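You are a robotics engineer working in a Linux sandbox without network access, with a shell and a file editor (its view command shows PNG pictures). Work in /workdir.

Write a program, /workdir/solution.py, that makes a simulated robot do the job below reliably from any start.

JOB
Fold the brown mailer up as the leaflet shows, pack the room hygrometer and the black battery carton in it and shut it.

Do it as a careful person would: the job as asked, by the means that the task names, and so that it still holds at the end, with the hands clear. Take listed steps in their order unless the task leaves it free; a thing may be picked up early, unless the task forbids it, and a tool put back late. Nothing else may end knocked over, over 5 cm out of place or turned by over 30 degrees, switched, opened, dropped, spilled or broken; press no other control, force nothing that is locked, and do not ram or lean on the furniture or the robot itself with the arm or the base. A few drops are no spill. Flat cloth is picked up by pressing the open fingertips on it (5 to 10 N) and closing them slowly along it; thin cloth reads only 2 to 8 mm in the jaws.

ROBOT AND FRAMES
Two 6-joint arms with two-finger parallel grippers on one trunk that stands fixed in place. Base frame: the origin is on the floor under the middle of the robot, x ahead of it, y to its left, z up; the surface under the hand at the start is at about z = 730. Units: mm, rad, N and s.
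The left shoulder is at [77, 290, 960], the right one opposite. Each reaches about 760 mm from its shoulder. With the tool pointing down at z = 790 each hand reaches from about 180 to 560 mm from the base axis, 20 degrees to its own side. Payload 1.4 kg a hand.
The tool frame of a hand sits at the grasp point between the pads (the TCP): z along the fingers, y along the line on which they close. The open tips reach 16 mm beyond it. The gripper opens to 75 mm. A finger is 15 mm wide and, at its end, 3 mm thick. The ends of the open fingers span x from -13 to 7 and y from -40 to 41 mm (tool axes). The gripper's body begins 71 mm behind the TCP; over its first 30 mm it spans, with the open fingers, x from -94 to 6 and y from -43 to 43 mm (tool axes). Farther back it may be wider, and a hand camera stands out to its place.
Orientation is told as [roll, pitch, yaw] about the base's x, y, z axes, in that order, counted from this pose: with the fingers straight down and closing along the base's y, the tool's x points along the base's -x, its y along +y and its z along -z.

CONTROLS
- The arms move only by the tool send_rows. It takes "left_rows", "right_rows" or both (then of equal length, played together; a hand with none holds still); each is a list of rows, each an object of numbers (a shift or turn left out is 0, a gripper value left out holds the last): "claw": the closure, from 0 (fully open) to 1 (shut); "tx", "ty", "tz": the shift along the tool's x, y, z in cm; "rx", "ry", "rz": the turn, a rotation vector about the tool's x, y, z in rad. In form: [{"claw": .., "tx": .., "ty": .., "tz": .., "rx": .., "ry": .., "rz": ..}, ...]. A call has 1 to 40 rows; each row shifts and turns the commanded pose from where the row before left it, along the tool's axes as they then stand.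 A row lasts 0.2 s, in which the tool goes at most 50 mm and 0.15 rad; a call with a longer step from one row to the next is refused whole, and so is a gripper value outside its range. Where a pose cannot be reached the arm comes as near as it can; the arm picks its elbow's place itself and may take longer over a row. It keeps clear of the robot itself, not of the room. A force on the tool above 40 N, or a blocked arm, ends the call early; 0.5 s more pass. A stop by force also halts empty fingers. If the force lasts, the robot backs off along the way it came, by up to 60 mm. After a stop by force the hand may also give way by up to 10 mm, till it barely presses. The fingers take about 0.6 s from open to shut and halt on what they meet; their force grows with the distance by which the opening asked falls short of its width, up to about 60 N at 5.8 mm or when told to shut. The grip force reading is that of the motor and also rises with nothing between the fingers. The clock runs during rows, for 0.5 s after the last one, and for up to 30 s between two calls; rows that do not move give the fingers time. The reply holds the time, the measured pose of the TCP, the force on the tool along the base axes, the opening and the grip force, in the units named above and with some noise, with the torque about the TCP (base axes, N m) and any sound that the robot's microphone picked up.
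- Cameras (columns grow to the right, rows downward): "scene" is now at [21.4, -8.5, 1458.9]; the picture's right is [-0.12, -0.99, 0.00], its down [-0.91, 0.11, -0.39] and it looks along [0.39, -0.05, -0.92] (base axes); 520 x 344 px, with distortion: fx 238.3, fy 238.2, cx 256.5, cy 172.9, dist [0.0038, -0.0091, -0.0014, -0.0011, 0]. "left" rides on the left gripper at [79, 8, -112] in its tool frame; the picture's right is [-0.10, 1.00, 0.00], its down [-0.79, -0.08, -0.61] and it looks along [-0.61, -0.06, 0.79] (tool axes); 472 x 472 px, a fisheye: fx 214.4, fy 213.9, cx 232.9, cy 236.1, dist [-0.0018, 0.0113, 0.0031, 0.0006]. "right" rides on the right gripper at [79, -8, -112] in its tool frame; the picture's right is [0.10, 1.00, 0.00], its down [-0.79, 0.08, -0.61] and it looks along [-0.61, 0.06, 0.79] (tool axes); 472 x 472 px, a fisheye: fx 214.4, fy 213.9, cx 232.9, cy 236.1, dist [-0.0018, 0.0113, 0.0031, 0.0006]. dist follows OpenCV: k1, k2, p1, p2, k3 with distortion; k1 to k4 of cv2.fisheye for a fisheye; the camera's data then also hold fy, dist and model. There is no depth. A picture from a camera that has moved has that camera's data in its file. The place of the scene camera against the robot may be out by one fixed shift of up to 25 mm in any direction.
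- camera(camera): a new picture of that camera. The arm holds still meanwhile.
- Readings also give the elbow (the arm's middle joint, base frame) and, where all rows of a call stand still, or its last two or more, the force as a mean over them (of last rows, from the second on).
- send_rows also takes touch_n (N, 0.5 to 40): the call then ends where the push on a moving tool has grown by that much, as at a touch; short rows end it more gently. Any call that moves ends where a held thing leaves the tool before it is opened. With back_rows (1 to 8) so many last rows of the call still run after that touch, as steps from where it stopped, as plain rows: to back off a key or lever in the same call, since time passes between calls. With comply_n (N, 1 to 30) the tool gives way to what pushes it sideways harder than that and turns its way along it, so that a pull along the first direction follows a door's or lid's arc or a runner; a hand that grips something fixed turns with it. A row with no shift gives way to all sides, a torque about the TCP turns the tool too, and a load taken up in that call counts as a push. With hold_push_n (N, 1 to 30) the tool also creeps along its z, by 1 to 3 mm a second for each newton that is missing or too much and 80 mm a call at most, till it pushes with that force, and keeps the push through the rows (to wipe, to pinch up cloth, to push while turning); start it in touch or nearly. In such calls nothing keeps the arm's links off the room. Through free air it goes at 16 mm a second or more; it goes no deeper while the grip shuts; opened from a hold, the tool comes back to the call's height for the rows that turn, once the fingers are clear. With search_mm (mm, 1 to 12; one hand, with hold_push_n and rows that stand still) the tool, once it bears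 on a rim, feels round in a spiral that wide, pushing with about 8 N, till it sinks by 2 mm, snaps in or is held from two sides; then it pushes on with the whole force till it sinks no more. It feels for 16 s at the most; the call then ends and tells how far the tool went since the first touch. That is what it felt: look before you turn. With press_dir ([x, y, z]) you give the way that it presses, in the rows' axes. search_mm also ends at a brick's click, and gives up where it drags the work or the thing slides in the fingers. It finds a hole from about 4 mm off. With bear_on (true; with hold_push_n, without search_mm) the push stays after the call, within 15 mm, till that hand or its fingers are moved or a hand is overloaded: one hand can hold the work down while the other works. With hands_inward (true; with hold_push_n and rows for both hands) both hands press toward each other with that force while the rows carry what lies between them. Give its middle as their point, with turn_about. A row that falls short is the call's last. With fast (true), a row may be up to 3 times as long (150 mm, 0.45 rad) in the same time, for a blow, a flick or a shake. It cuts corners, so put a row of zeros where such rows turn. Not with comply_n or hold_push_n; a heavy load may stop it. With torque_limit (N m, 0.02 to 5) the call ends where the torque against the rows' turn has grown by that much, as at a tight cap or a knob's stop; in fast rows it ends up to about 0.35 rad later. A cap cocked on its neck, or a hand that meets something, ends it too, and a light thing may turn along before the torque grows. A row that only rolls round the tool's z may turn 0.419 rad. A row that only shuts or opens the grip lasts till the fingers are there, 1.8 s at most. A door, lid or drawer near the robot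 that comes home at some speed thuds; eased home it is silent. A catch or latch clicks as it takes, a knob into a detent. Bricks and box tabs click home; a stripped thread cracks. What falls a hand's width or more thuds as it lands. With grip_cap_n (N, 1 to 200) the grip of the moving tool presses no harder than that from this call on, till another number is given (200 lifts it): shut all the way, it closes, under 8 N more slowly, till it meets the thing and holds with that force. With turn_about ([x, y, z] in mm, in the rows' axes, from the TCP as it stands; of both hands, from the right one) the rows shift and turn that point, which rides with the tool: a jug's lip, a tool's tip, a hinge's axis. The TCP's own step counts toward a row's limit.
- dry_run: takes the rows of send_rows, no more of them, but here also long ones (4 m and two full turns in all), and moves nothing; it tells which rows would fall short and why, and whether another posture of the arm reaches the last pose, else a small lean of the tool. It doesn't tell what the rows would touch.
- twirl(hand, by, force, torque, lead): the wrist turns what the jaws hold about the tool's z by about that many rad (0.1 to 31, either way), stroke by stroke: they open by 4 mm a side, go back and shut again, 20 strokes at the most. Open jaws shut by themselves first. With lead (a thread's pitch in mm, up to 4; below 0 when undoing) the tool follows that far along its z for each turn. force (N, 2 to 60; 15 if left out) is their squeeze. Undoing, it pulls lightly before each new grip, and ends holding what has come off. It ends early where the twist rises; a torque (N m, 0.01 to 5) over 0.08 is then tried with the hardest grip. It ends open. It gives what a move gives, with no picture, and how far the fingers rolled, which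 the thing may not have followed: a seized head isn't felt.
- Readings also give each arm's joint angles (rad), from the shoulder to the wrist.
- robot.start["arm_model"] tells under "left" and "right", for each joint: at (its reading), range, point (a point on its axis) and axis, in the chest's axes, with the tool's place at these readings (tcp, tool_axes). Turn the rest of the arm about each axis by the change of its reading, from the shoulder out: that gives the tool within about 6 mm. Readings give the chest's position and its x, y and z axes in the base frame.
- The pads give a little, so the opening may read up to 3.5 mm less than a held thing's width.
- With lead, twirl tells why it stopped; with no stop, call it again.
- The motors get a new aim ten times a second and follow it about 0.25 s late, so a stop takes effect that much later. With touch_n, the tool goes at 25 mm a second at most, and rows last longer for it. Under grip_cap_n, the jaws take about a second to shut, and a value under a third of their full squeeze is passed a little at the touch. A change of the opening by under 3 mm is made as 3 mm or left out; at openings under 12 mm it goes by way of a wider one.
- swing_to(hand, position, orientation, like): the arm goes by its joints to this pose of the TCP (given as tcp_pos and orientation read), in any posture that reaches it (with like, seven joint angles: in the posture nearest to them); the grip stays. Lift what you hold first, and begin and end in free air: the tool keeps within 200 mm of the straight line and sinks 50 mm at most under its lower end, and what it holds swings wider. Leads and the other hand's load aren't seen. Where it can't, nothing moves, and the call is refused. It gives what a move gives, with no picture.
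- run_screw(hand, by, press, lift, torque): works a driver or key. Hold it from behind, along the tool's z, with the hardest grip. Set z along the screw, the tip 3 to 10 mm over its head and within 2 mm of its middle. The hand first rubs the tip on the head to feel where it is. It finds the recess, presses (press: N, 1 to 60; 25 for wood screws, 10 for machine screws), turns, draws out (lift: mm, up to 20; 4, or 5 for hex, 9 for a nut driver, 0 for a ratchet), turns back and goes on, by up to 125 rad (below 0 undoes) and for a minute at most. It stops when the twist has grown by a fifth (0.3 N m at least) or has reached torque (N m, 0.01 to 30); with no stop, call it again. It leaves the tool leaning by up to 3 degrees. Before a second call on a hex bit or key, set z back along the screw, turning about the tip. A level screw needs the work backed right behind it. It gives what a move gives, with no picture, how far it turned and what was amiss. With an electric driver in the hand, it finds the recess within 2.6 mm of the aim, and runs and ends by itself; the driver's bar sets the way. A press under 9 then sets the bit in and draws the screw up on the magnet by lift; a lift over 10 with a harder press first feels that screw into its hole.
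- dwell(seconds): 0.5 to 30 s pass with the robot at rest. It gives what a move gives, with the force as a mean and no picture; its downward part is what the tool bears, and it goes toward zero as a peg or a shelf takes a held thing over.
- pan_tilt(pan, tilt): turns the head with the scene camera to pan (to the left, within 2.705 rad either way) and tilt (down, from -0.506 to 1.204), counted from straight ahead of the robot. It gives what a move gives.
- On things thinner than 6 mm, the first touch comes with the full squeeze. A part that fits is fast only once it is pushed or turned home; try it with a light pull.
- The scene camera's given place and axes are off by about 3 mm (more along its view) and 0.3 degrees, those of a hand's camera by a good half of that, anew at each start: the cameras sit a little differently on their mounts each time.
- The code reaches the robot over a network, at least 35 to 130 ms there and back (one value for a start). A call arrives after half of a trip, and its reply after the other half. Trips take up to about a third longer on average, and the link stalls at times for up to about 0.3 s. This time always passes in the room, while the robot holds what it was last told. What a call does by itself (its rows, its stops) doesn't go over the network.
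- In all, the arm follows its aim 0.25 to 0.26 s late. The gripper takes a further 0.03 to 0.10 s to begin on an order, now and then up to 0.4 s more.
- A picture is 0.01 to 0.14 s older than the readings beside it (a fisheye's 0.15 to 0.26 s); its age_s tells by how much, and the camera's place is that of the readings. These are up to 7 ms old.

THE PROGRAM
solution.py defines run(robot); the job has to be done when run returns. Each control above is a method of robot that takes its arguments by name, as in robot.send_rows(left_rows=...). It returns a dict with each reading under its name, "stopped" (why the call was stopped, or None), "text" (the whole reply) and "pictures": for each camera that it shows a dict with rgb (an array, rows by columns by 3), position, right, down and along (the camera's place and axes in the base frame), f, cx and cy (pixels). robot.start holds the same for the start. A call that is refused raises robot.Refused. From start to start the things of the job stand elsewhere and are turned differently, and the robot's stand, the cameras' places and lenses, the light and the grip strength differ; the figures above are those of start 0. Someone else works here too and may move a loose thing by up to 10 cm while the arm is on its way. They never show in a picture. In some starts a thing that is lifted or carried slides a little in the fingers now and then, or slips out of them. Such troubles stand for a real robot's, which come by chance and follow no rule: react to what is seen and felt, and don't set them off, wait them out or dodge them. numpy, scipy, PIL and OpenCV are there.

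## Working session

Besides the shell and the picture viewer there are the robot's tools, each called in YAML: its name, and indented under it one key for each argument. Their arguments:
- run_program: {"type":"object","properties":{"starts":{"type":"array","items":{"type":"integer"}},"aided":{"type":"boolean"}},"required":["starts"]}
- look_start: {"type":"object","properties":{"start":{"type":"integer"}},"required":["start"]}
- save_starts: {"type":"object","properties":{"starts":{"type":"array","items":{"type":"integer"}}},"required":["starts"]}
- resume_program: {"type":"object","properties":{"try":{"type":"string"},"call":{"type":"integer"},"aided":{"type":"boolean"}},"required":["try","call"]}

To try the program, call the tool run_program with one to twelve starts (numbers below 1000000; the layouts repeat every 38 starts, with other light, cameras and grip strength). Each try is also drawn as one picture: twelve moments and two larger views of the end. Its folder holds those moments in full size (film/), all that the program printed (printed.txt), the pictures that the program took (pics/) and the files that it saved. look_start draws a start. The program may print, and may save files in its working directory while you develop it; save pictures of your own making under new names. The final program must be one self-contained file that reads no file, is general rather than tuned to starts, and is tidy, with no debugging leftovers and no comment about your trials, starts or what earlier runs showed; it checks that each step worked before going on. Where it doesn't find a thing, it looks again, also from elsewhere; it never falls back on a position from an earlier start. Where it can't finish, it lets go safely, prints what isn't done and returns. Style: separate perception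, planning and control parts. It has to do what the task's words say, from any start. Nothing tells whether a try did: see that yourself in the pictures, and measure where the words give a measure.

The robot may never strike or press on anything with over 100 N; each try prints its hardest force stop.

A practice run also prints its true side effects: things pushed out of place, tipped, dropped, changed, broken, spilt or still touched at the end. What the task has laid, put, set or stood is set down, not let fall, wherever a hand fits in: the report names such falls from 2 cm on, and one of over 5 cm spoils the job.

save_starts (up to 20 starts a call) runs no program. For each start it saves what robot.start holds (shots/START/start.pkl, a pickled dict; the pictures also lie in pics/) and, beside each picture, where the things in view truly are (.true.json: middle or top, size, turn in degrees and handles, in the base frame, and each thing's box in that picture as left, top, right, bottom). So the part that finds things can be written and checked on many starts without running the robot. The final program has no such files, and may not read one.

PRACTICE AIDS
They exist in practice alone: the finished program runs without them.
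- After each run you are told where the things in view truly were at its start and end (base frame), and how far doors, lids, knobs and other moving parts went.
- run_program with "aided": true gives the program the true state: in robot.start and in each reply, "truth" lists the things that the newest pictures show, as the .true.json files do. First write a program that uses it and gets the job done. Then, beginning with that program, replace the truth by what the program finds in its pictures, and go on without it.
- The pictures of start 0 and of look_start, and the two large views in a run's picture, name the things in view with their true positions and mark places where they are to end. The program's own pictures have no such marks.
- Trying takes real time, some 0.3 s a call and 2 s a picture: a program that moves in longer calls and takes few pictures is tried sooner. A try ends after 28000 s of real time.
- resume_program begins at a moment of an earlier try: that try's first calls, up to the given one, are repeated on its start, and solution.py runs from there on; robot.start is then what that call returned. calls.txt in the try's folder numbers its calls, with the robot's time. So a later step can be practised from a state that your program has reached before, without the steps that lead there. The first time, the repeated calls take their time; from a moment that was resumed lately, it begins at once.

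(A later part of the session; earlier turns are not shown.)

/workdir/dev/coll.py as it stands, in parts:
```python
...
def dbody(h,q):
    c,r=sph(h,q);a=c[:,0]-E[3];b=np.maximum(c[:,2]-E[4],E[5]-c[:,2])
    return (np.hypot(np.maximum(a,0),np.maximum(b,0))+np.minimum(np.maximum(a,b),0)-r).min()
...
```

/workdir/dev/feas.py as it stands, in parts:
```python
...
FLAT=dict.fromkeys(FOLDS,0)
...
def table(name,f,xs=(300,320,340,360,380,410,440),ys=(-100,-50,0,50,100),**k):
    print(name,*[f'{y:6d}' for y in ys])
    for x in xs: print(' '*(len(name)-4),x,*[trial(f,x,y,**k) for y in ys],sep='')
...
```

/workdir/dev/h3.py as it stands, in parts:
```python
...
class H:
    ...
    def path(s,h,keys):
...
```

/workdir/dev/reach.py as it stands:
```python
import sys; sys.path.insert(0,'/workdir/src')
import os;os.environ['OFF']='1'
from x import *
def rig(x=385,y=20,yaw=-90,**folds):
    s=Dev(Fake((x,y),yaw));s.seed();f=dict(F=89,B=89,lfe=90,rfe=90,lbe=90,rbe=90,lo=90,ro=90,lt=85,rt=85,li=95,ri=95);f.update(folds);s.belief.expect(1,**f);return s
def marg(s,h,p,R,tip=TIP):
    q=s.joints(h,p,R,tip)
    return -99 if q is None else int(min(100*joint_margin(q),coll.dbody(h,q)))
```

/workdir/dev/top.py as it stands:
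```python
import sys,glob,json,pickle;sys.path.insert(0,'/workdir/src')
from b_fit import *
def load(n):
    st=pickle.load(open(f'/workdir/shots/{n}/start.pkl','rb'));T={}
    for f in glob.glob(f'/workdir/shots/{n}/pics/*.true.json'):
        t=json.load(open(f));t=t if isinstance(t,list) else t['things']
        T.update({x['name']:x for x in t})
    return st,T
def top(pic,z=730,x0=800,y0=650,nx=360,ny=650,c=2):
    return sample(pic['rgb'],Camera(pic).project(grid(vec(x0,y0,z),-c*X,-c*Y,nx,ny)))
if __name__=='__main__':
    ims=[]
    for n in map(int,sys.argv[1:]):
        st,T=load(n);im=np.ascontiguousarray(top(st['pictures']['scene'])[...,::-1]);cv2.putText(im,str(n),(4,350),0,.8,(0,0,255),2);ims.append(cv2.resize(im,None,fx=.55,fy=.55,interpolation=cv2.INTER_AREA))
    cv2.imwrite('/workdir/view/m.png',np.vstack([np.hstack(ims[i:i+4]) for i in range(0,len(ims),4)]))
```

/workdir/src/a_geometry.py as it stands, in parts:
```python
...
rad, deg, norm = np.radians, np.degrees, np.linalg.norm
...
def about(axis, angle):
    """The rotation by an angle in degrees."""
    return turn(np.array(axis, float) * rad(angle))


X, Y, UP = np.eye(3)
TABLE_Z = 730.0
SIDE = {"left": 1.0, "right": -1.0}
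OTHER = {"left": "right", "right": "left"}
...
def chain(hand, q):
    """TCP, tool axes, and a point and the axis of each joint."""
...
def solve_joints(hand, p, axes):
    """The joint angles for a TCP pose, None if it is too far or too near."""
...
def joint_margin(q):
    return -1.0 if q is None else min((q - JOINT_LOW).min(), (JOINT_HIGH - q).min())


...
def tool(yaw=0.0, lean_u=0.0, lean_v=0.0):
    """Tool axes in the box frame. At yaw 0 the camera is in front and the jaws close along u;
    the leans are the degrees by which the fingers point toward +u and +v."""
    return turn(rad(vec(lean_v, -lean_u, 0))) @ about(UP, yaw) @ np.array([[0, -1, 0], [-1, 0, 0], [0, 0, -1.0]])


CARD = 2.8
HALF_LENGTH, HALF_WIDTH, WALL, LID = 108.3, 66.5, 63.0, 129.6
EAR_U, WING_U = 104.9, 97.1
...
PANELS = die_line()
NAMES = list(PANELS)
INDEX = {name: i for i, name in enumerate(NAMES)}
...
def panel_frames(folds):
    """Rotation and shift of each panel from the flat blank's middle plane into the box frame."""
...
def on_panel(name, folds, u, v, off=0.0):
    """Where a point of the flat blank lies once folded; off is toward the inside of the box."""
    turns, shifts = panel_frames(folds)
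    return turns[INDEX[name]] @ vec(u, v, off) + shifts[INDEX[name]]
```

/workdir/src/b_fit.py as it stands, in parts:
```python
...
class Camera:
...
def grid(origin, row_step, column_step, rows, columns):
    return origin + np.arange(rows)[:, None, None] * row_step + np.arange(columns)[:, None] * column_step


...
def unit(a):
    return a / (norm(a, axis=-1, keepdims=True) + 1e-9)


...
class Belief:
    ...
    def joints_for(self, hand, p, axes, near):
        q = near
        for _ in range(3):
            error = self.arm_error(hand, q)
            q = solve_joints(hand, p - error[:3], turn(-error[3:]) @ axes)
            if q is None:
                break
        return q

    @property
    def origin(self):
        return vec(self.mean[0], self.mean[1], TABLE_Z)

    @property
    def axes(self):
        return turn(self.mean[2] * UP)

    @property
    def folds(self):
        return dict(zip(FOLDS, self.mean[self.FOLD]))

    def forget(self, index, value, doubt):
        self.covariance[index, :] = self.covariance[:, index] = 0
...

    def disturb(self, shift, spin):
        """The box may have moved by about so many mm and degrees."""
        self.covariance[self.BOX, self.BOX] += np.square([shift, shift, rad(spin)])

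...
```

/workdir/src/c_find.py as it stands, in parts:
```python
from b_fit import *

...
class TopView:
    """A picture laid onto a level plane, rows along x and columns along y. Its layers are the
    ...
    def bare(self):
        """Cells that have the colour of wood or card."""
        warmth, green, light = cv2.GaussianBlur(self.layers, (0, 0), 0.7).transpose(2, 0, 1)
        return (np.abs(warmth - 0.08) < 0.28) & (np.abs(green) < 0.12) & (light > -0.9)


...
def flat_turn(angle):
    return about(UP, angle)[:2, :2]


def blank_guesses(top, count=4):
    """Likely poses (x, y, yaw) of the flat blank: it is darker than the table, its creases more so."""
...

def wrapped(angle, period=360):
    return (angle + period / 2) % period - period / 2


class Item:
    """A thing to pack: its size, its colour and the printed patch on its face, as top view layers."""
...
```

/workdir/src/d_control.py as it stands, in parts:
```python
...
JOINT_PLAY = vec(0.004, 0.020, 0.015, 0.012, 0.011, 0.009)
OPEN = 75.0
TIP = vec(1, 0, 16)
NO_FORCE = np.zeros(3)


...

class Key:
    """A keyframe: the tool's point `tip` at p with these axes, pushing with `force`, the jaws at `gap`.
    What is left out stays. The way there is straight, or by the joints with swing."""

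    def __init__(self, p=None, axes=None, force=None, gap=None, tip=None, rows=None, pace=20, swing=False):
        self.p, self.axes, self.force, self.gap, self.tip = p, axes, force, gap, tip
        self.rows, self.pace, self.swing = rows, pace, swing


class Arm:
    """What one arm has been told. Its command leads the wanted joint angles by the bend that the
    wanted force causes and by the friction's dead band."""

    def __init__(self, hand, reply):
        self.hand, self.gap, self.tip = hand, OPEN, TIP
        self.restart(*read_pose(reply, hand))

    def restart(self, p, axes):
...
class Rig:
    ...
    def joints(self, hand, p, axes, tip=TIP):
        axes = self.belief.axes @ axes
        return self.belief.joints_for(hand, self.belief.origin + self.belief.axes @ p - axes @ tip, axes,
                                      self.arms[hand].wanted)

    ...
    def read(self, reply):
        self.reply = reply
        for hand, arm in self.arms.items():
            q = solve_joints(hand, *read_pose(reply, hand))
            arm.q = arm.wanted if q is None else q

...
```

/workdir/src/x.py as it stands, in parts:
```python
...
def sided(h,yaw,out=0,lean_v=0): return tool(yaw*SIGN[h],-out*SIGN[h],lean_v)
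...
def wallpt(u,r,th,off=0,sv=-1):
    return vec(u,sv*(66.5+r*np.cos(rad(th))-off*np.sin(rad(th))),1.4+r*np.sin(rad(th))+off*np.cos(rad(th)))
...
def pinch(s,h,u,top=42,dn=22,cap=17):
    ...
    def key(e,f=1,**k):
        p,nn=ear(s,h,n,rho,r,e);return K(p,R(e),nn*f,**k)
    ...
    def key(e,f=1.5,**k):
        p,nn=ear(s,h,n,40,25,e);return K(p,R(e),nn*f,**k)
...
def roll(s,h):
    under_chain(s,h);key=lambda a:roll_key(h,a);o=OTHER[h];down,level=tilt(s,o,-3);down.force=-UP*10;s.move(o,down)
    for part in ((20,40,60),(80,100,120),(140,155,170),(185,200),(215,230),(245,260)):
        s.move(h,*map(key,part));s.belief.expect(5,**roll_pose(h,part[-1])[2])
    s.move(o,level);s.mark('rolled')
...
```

```bash
cd /workdir/dev; cat > t24.py <<'E'
from feas import *
for yaw in (-130,-115,-100,-75,-60):
    table(f'pinch2 l {yaw}',lambda s:pinch(s,'left',-70,40),(260,280,300,320,340,360,380,410,440),(-100,-40,20,80,140),yaw=yaw,F=12)
E
python3 t24.py | awk '{a[NR%10]=a[NR%10] "|" substr($0,length($0)-38)} END{for(i=1;i<=10;i++)print a[i%10]}' | sed 's/   */  /g'
cat > t25.py <<'E'
from top import *
from c_find import *
ims=[]
for n in range(38):
    st,T=load(n);pic=st['pictures']['scene'];cam=Camera(pic);tv=TopView(cam,pic['rgb'],(100,-640,732),4,(190,330));g=blank_guesses(tv)[0];t=T['brown mailer']['centre']
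    d=vec(*g[:2])-t[:2];L=tv.layers;white=(L[...,0]<-.22)&(L[...,2]>-.25);white=cv2.morphologyEx(white.astype(np.uint8),cv2.MORPH_OPEN,np.ones((2,2)))
    gr=grid(tv.corner,4*X,4*Y,190,330)[...,:2]-d;mid=(T['room hygrometer']['centre'][1]+T['black battery carton']['centre'][1])/2
    m=(white>0)&(abs(gr[...,1]-mid)<100)&(gr[...,0]>560);b=tv.bare();near=gr[...,0][b&(abs(gr[...,1]-mid)<200)]
    print(n,'mid',mid,'leaflet',round(np.percentile(gr[...,0][m],2)) if m.sum()>20 else '-','edge',round(np.percentile(near,.7)),end=' | ' if n%3<2 else '\n')
E
python3 t25.py; python3 -c "
import numpy as np;np.set_printoptions(precision=0,suppress=True);X=np.load('coll.npy');print(X[:-6].reshape(-1,4),X[-6:])"
```

```text
|-130  -100  -40  20  80  140|-115  -100  -40  20  80  140|-100  -100  -40  20  80  140| -75  -100  -40  20  80  140| -60  -100  -40  20  80  140
| 260  -  -  b-32  b-30  -  | 260  -  b-46  b-41  b-32  b-28  | 260 b-46  b-50  b-47  b-50  b-48  | 260 b-50  b-48  b-50  b-49  b-49  | 260 b-50  b-49  b-49  b-49  b-50  
| 280  -  -  b-16  b-16  -  | 280  -  b-29  b-30  b-28  b-28  | 280 b-37  b-38  b-36  b-37  b-41  | 280 b-50  b-48  b-48  b-49  b-49  | 280 b-50  b-49  b-48  b-49  b-50  
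| 300  -  -  -  b3  -  | 300  -  b-11  b-12  b-13  b-14  | 300 b-18  b-19  b-19  b-20  b-22  | 300 b-37  b-38  b-39  b-42  b-48  | 300 b-49  b-41  b-42  b-44  b-44  
| 320  -  -  -  ok  -  | 320  -  -  b6  b5  b4  | 320 b1  b1  b0  b-2  b-4  | 320 b-21  b-22  b-26  b-28  b-31  | 320 b-37  b-35  b-35  b-31  b-34  
| 340  -  -  -  -  -  | 340  -  -  -  ok  ok  | 340  -  ok  ok  ok  ok  | 340 b-3  b-6  b-8  b-10  b-13  | 340 b-18  b-19  b-22  b-25  b-24  
| 360  -  -  -  -  -  | 360  -  -  -  -  ok  | 360  -  -  ok  ok  ok  | 360  ok  b11  b10  b7  b5  | 360 b1  b-1  b-5  b-6  b-6  
| 380  -  -  -  -  -  | 380  -  -  -  -  -  | 380  -  -  -  ok  ok  | 380  ok  ok  ok  ok  ok  | 380  ok  ok  ok  ok  b12  
| 410  -  -  -  -  -  | 410  -  -  -  -  -  | 410  -  -  -  -  -  | 410  ok  ok  ok  ok  ok  | 410  ok  ok  ok  ok  ok  
| 440  -  -  -  -  -  | 440  -  -  -  -  -  | 440  -  -  -  -  -  | 440  -  ok  ok  ok  ok  | 440  ok  ok  ok  ok  ok  
0 mid -30.0 leaflet 679 edge 195 | 1 mid 50.0 leaflet 670 edge 190 | 2 mid -26.0 leaflet 698 edge 190
3 mid 105.0 leaflet 732 edge 212 | 4 mid 10.5 leaflet 711 edge 195 | 5 mid 123.0 leaflet 779 edge 211
6 mid 67.0 leaflet 754 edge 210 | 7 mid 67.0 leaflet 700 edge 192 | 8 mid 28.0 leaflet 699 edge 191
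9 mid -36.5 leaflet 781 edge 261 | 10 mid 91.0 leaflet 716 edge 188 | 11 mid 74.0 leaflet 789 edge 209
12 mid -23.0 leaflet 653 edge 193 | 13 mid 20.5 leaflet 693 edge 198 | 14 mid 93.0 leaflet 794 edge 250
15 mid 58.0 leaflet 662 edge 198 | 16 mid 0.5 leaflet 765 edge 205 | 17 mid -47.5 leaflet 758 edge 214
18 mid 117.0 leaflet 741 edge 209 | 19 mid -105.0 leaflet 787 edge 259 | 20 mid -68.0 leaflet 802 edge 258
21 mid -69.5 leaflet 645 edge 193 | 22 mid 120.0 leaflet 711 edge 191 | 23 mid 34.0 leaflet 719 edge 195
24 mid 40.5 leaflet 779 edge 215 | 25 mid 102.0 leaflet 746 edge 194 | 26 mid 18.5 leaflet 718 edge 194
27 mid 76.5 leaflet 704 edge 192 | 28 mid 88.0 leaflet 687 edge 191 | 29 mid 70.5 leaflet 637 edge 193
30 mid -33.0 leaflet 791 edge 235 | 31 mid 30.0 leaflet 660 edge 192 | 32 mid -38.5 leaflet 791 edge 263
33 mid 94.5 leaflet 716 edge 196 | 34 mid -100.0 leaflet 745 edge 201 | 35 mid 31.0 leaflet 814 edge 258
36 mid -24.0 leaflet 834 edge 258 | 37 mid 77.0 leaflet 726 edge 210 | [[  21.  -10.   22.    9.]
 [ -22.   17.  -24.    5.]
 [ -43.  -34.  -22.    8.]
 [ -97.   14.  -23.   11.]
 [ -10.    3.  -49.    5.]
 [-102.  -47.  -80.   12.]
 [ -82.   13.  -68.    6.]
 [-101.   37.  -85.    8.]
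 [ -55.  -57.  -89.    8.]
 [ -54.   -1.  -98.    1.]
 [ -43.   36.  -90.    2.]
 [  -4.  -57.  -74.   11.]
 [   3.    1.  -77.   -1.]
 [  13.   50.  -52.    7.]
 [  77.  -11. -104.    4.]
 [  64.    6. -119.    6.]
 [ 109.   37. -104.    2.]
 [ 107.    3. -132.   15.]
 [  11.  -17. -121.    1.]
 [  58.   -5. -147.    7.]
 [ -34.  -14. -129.    3.]
 [ -58.   -4. -151.   11.]
 [ -58.  -50. -170.   12.]
 [ -43.    2. -201.   36.]
 [-120.   28. -192.   18.]
 [ -60.   63. -163.   18.]] [ 45.  30.  36. 144. 859. 781.]
```

```bash
cd /workdir/dev; cat > t26.py <<'E'
from feas import *
for (x,y,yaw) in ((390,-100,-90),(420,0,-90),(340,20,-115),(320,20,-130),(300,-40,-130),(380,140,-115)):
  for out in (15,28):
    s=rig(x,y,yaw,**FLAT);h='left';R0=sided(h,90,out);R=lambda a:about(-X,a)@R0;o=f'{x},{y},{yaw} out{out}'
    ax=np.cross(-Y,UP);R=lambda a:about(ax,a)@R0
    for a,p in ((-4,vec(-70,-140,0)),(36,vec(-70,-128,0)),(36,wallpt(-70,50,45)),(15,wallpt(-70,50,105)),(0,wallpt(-70,85,90))):
        sg=-np.sign(R0[:,1]@-Y);q=s.joints(h,p,R(a),vec(6,-sg*30,16) if a<0 else vec(6,sg*30,16) if p[2]==0 else TIP)
        o+=' | '+('far' if q is None else f'j{np.minimum(q-JOINT_LOW,JOINT_HIGH-q).argmin()+1}:{100*joint_margin(q):.0f} b{coll.dbody(h,q):.0f}')
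    print(o)
E
python3 t26.py
```

```text
390,-100,-90 out15 | j3:118 b61 | j4:53 b78 | j4:28 b122 | j4:58 b150 | j4:81 b120
390,-100,-90 out28 | j3:93 b62 | j5:76 b78 | j4:62 b120 | j4:88 b148 | j4:110 b117
420,0,-90 out15 | j3:89 b91 | j4:51 b107 | j4:28 b152 | j4:61 b180 | j4:86 b148
420,0,-90 out28 | j3:72 b92 | j4:70 b106 | j4:47 b150 | j4:79 b178 | j3:104 b146
340,20,-115 out15 | j3:60 b30 | j4:45 b65 | j4:25 b112 | j4:57 b129 | j6:69 b107
340,20,-115 out28 | j3:57 b41 | j4:47 b74 | j4:27 b117 | j6:55 b143 | j6:56 b118
320,20,-130 out15 | j6:40 b31 | j4:38 b67 | j4:18 b112 | j6:42 b118 | j6:40 b103
320,20,-130 out28 | j6:21 b49 | j4:32 b84 | j4:13 b124 | j6:29 b143 | j6:25 b123
300,-40,-130 out15 | j6:63 b11 | j4:35 b48 | j4:13 b92 | j4:48 b100 | j6:59 b89
300,-40,-130 out28 | j6:47 b29 | j4:34 b64 | j4:13 b104 | j6:46 b124 | j6:46 b103
380,140,-115 out15 | j6:23 b70 | j6:34 b105 | j4:22 b152 | j6:31 b167 | j6:26 b140
380,140,-115 out28 | j6:3 b81 | j6:22 b114 | j4:14 b157 | j6:18 b183 | j6:10 b158
```

```bash
cd /workdir; mkdir -p old; cp src/x.py src/dev.py src/d_control.py old/; git init -q . 2>/dev/null; printf 'runs\nshots\nview\nstart0\n__pycache__\n' > .gitignore
cat >> src/c_find.py <<'E'


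class Table:
    """The table's front edge, and how far each spot lies from anything that stands on the table."""

    def __init__(self, top, outline):
        self.top = top
        bare = cv2.morphologyEx(top.bare().astype(np.uint8), cv2.MORPH_CLOSE, np.ones((2, 2)))
        labels = cv2.connectedComponents(cv2.morphologyEx(bare, cv2.MORPH_OPEN, np.ones((3, 3))))[1]
        free = labels == 1 + np.bincount(labels.ravel(), minlength=2)[1:].argmax()
        middle = free[:, free.shape[1] // 3:-free.shape[1] // 3]
        first = int((middle.mean(1) > 0.5).argmax())
        self.edge = min(top.place(first, 0)[0], outline[:, 0].min() + 15)
        free[:first + 4] = True
        inside, outside = (cv2.distanceTransform(np.uint8(mask), cv2.DIST_L2, 5) for mask in (free, ~free))
        self.distance = top.cell * (inside - outside)

    def room(self, points):
        cells = np.clip(np.round(self.top.cells(points)).astype(int), 0, np.array(self.distance.shape) - 1)
        return self.distance[cells[..., 0], cells[..., 1]]
E
cat > src/d_plan.py <<'E'
from c_find import *

# ============================================================================================
# Planning: hand poses in the box frame, and where on the table the box should lie
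# ============================================================================================

OPEN = 75.0
TIP = vec(1, 0, 16)
NO_FORCE = np.zeros(3)
TRUNK_X, TRUNK_Z = 144.0, (781.0, 859.0)
HAND_BALLS = np.array([(21, 10, 22, 9), (-97, 14, -23, 11), (-102, -47, -80, 12), (-101, 37, -85, 8),
                       (-55, -57, -89, 8), (-4, -57, -74, 11), (13, 50, -52, 7), (109, 37, -104, 2),
                       (107, 3, -132, 15), (-58, -50, -170, 12), (-60, 63, -163, 18), (-120, 28, -192, 18),
                       (-44, 0, -166, 30), (-44, 0, -201, 36)], float)


class Key:
    """A keyframe: the tool's point `tip` at p with these axes, pushing with `force`, the jaws at `gap`.
    What is left out stays. The way there is straight, or by the joints with swing."""

    def __init__(self, p=None, axes=None, force=None, gap=None, tip=None, rows=None, pace=20, swing=False):
        self.p, self.axes, self.force, self.gap, self.tip = p, axes, force, gap, tip
        self.rows, self.pace, self.swing = rows, pace, swing


def hover(p, axes, tip=TIP):
    """A pose in free air with the jaws open."""
    return Key(p, axes, NO_FORCE, OPEN, tip, swing=True)


def at(hand, u, v, z):
    """A point on this hand's side of the box."""
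    return vec(-SIDE[hand] * u, v, z)


def sided(hand, yaw, out=0.0, lean_v=0.0):
    """Like tool, mirrored for the left hand; out leans the hand away from the middle of the box."""
    return tool(-SIDE[hand] * yaw, SIDE[hand] * out, lean_v)


def finger(axes, gap, toward, x=5):
    """The end of the finger that lies toward a direction, as a point of the tool."""
    return vec(x, np.sign(axes[:, 1] @ toward) * gap / 2, 16)


def turned(p, axes, pivot, rotation, force=None):
    return Key(pivot + rotation @ (p - pivot), rotation @ axes, force)


def push_on(name, folds, angle, u, v):
    """The point behind a panel at this fold angle where a fingertip pushes it, and the push's way."""
    folds = {**folds, name: angle}
    return on_panel(name, folds, u, v, -4.5), panel_frames(folds)[0][INDEX[name]][:, 2]


def front_point(u, height, angle, off=0.0):
    return on_panel("F", {"F": angle}, u, -HALF_WIDTH - height, off)


def pinch_axes(hand, lean):
    """The jaws across the front wall's free edge, leaning toward the lid."""
    return about(-X, lean) @ sided(hand, 90, 15)


def front_grip(hand, v=-HALF_WIDTH, z=28):
    return Key(at(hand, 72, v, z), sided(hand, 90, 28), tip=TIP)


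def front_ear_key(hand, folds, angle, force=0.0, height=22):
    p, way = push_on(hand[0] + "fe", folds, angle, *at(hand, EAR_U + 45, -HALF_WIDTH - height, 0)[:2])
    return Key(p, sided(hand, np.interp(angle, (0, 180), (-55, 90)), 22), force * way, tip=TIP)


def back_ear_key(hand, folds, angle, force=0.0):
    p, way = push_on(hand[0] + "be", folds, angle, *at(hand, EAR_U + 40, HALF_WIDTH + 25, 0)[:2])
    return Key(p, sided(hand, 0, np.interp(angle, (90, 170), (48, 25))), force * way, tip=TIP)


def back_ear_grip(hand, folds, lean):
    p = on_panel(hand[0] + "be", folds, *at(hand, EAR_U + 42, HALF_WIDTH + 24, 0)[:2])
    return Key(p, sided(hand, 0, -3, lean), tip=vec(-2, 0, 6))


def wall_grip(hand, v=-8.0, z=14.0):
    return Key(at(hand, 104.5, v, z), sided(hand, 0, 0, 21), tip=TIP)


def rolled_folds(hand, angle):
    """The three creases of a side wall when its inner wall has turned by this angle."""
    outer, top = np.interp(angle, (0, 50, 104), (0, 36, 90)), np.interp(angle, (0, 50, 104, 195, 270), (0, 7, 7, 95, 90))
    return {hand[0] + "o": outer, hand[0] + "t": top, hand[0] + "i": angle - outer - top}


def roll_key(hand, angle):
    """The inner finger rolls the side wall over the ears; in the end the outer finger backs it."""
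    folds, name = rolled_folds(hand, angle), hand[0] + "i"
    p, way = on_panel(name, folds, *at(hand, 226, -8, 0)[:2], -1.4), panel_frames(folds)[0][INDEX[name]][:, 2]
    gap, out = np.interp(angle, (50, 110), (0, 64)), 45
    if angle >= 170:
        span = at(hand, 110, -8, 18) - p
        gap, out = min(OPEN, norm(span)), deg(np.arctan2(-span[2], abs(span[0]))) * np.interp(angle, (235, 265), (1, 0))
    force = np.interp(angle, (0, 100, 125, 180, 240), (1, 2, 4, 5, 0))
    return Key(p, sided(hand, 0, out, 21), force * way, gap, vec(0, -SIDE[hand] * gap / 2, 16), rows=3)


def set_down_key(hand, out, z):
    return Key(at(hand, 42, 0, z), sided(hand, 90, out), tip=TIP)


def lid_grip(hand, folds):
    return Key(on_panel("L", folds, *at(hand, 72, 241, 0)[:2]), sided(hand, 90, 45), tip=TIP)


def wing_key(hand, folds, angle, force=0.0):
    p, way = push_on(hand[0] + "w", folds, angle, *at(hand, WING_U + 42, 214, 0)[:2])
    axes = sided(hand, np.interp(angle, (0, 60, 170), (70, 60, 0)), np.interp(angle, (0, 90, 170), (45, 40, 15)),
                 np.interp(angle, (60, 160), (0, 48)))
    return Key(p, axes, force * way, tip=TIP)


def tuck_point(lid, tuck, u, out, off=-CARD / 2):
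    """A point on the tuck flap, so far out from its crease; the lid's angle counts from upright."""
    return on_panel("T", {"B": 90, "L": lid, "T": tuck}, u, HALF_WIDTH + WALL + LID + out, off)


def crease_key(hand, lid, tuck, force=0.0, gap=0.0):
    """The tuck flap in the jaws, turned about its crease."""
    p, axes = tuck_point(lid, tuck, -30 * SIDE[hand], 36), sided(hand, 90, 40)
    return Key(p, about(X, lid + tuck) @ axes, force * unit(vec(p[0], HALF_WIDTH, 0) - p), gap,
               finger(axes, max(gap, CARD), Y))


def wedge_key(hand, lid, tuck, lean, slack=0.0, force=0.0):
    """One fingertip on the tuck flap; the other is `slack` behind the lid."""
    upright, p = sided(hand, 90, np.interp(lid, (20, 70), (45, 25))), tuck_point(lid, tuck, 0, 40)
    across, behind = about(X, lean) @ Y, about(X, lid) @ Y
    gap = min(OPEN, (tuck_point(lid, 0, 0, 0) - p) @ behind / (across @ behind) + slack)
    return Key(p, about(X, lean) @ upright, -force * UP, gap, finger(upright, gap, -Y), rows=2)


def outline_points(names, step=15):
    """Points along the outlines of these panels as they lie flat."""
    outlines = [np.array(PANELS[name][1], float) for name in names]
    return np.concatenate([np.linspace(a, b, int(norm(b - a) / step) + 2)
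                           for outline in outlines for a, b in zip(outline, np.roll(outline, 1, 0))])


def placed(points, place):
    return points @ flat_turn(place[2]).T + place[:2]


BLANK = outline_points(NAMES)
SIDE_WALLS = outline_points(["base", "lo", "li", "ro", "ri"])
BOX_AND_WINGS = np.r_[outline_points(["base"]), [(-152, HALF_WIDTH), (152, HALF_WIDTH)]]


def hand_balls(hand, tcp, axes):
    return tcp + HAND_BALLS[:, :3] @ (axes * vec(1, SIDE[hand], 1)).T, HAND_BALLS[:, 3]


def ease(belief, place, hand, key):
    """How far a pose is from the arm's limits and from the trunk, in mm, with the box at this place."""
    box = about(UP, place[2])
    axes = box @ key.axes
    tcp = vec(*place[:2], TABLE_Z) + box @ key.p - axes @ key.tip
    q = solve_joints(hand, tcp, axes)
    q = None if q is None else belief.joints_for(hand, tcp, axes, q)
    if q is None:
        return -100.0
    centres, radii = hand_balls(hand, *chain(hand, q)[:2])
    ahead, past = centres[:, 0] - TRUNK_X, np.maximum(centres[:, 2] - TRUNK_Z[1], TRUNK_Z[0] - centres[:, 2])
    trunk = np.hypot(np.maximum(ahead, 0), np.maximum(past, 0)) + np.minimum(np.maximum(ahead, past), 0) - radii
    return min(200 * joint_margin(q), trunk.min())


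class Needs:
    """What a step asks of the box's place: poses within easy reach, room around the footprint,
    and the table under the points that are pressed on."""

    def __init__(self, poses, footprint, pressed, room=20.0):
        self.poses, self.footprint, self.pressed, self.room = poses, footprint, np.array(pressed, float), room

    def table_cost(self, table, place):
        room = table.room(placed(self.footprint, place)).min()
        overhang = table.edge + 12 - placed(self.pressed, place)[:, 0].min()
        return 12 * max(0, 1 - room / self.room) + 1.5 * max(0, 4 - room) + 2 * max(0, overhang)

    def reach_cost(self, belief, place):
        least = min(ease(belief, place, hand, key) for hand, key in self.poses)
        return 0.6 * max(0, 30 - least) + 3 * max(0, 10 - least)

    def cost(self, table, belief, place):
        return self.table_cost(table, place) + self.reach_cost(belief, place)

    def best_place(self, table, belief, yaws):
        """The cost and the place (x, y, yaw) of the best choice; near and square places are preferred."""
        here, choices = belief.place, []
        for place in (vec(x, y, yaw) for x in range(280, 450, 10) for y in range(-140, 141, 20) for yaw in yaws):
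            effort = 0.02 * norm(place[:2] - here[:2]) + 0.04 * abs(wrapped(place[2] - here[2])) + 0.1 * abs(place[2] + 90)
            choices.append((effort + self.table_cost(table, place), place))
        best = np.inf, here
        for cost, place in sorted(choices, key=lambda choice: choice[0]):
            if cost >= best[0]:
                break
            best = min(best, (cost + self.reach_cost(belief, place), place), key=lambda choice: choice[0])
        return best


BASE_CORNERS = [(u, v) for u in (-HALF_LENGTH, HALF_LENGTH) for v in (-HALF_WIDTH, HALF_WIDTH)]
EARS_IN = dict(lfe=90, rfe=90, lbe=90, rbe=90)


def pinch_needs(hand):
    start, end = pinch_axes(hand, -4), pinch_axes(hand, 40)
    poses = [Key(at(hand, 70, -144, 10), start, tip=finger(start, OPEN, -Y)),
             Key(front_point(70 * -SIDE[hand], 51, 133), end, tip=TIP)]
    return Needs([(hand, key) for key in poses], BLANK, [at(hand, 70, -144, 0)[:2]])


def ear_needs(hand):
    poses = [(OTHER[hand], front_grip(OTHER[hand], -76, 60)), (hand, front_ear_key(hand, {"F": 90}, -20)),
             (hand, back_ear_key(hand, {}, 25)), (hand, back_ear_key(hand, {}, 168))]
    grip = front_grip(OTHER[hand])
    overfolded = turned(grip.p, grip.axes, -HALF_WIDTH * Y, about(-X, 44))
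    return Needs(poses + [(OTHER[hand], Key(overfolded.p, overfolded.axes, tip=TIP))], BLANK, BASE_CORNERS)


def raise_needs():
    poses = []
    for hand in SIDE:
        grip = back_ear_grip(hand, EARS_IN, 4)
        raised = turned(grip.p, grip.axes, HALF_WIDTH * Y, about(X, 42))
        poses += [(hand, grip), (hand, Key(raised.p, raised.axes, tip=grip.tip))]
    return Needs(poses, BLANK, BASE_CORNERS)


def roll_needs():
    poses = [(hand, key) for hand in SIDE for key in (wall_grip(hand), *(roll_key(hand, a) for a in (20, 120, 200)))]
    return Needs(poses, SIDE_WALLS, BASE_CORNERS)


def shut_needs():
    folds = {"B": 90}
    poses = [(hand, key) for hand in SIDE for key in (
        set_down_key(hand, 10, 100), lid_grip(hand, folds), wing_key(hand, folds, 170), crease_key(hand, 6, 66))]
    return Needs(poses, BOX_AND_WINGS, BASE_CORNERS, room=80.0)


def grasp_choice(belief, hand, item, spot):
    """The tool's axes, its outward lean and the width to be gripped for an item at spot (u, v, yaw)."""
    choices = []
    for quarter in range(4):
        width = item.size[quarter % 2]
        for out in (10, 0, 20, 30) if width < OPEN - 12 else ():
            axes = about(UP, spot[2] + 90 * quarter + 90 * SIDE[hand]) @ sided(hand, 90, out)
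            keys = [Key(vec(*spot[:2], z), axes, tip=TIP) for z in (0, 70)]
            least = min(ease(belief, belief.place, hand, key) for key in keys)
            centres, radii = hand_balls(hand, keys[0].p - axes @ TIP, axes)
            room = (norm(centres[:, None, :2] - BOX_AND_WINGS[-2:], axis=2) - radii[:, None]).min()
            choices.append((min(least, 40) + min(room, 25) - 0.4 * abs(out - 10) - 0.8 * width, axes, out, width))
    return max(choices, key=lambda choice: choice[0])[1:]
E
python3 - <<'E'
s=open('src/d_control.py').read()
a=s.index('class Key:');b=s.index('class Arm:')
s=s[:a]+s[b:]
s=s.replace('from b_fit import *','from d_plan import *').replace('''OPEN = 75.0
TIP = vec(1, 0, 16)
NO_FORCE = np.zeros(3)
''','')
open('src/e_control.py','w').write(s)
s=open('src/b_fit.py').read()
s=s.replace('''    @property
    def folds(self):''','''    @property
    def place(self):
        return vec(self.mean[0], self.mean[1], wrapped(deg(self.mean[2]) + 90) - 90)

    @property
    def folds(self):''')
s=s.replace('''    def disturb(self, shift, spin):''','''    def move_to(self, place, shift, spin):
        """The box has been moved to this place, give or take so many mm and degrees."""
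        self.mean[self.BOX] = place[0], place[1], rad(place[2])
        self.disturb(shift, spin)

    def disturb(self, shift, spin):''')
open('src/b_fit.py','w').write(s)
s=open('src/c_find.py').read()
w='''def wrapped(angle, period=360):
    return (angle + period / 2) % period - period / 2


'''
s=s.replace(w,'');open('src/c_find.py','w').write(s)
s=open('src/a_geometry.py').read()
s=s.replace('X, Y, UP = np.eye(3)',w+'X, Y, UP = np.eye(3)');open('src/a_geometry.py','w').write(s)
E
rm src/d_control.py; python3 -c "
import sys;sys.path.insert(0,'src');from d_plan import *
print(about(np.cross(-Y,UP),30).round(2),about(-X,30).round(2))
for h in SIDE: print((about(UP,90*SIDE[h])@sided(h,90,0)).round(2))"
```

```text
[[ 1.    0.    0.  ]
 [ 0.    0.87  0.5 ]
 [ 0.   -0.5   0.87]] [[ 1.    0.    0.  ]
 [ 0.    0.87  0.5 ]
 [ 0.   -0.5   0.87]]
[[ 0. -1.  0.]
 [-1.  0.  0.]
 [ 0.  0. -1.]]
[[ 0. -1.  0.]
 [-1.  0.  0.]
 [ 0.  0. -1.]]
```

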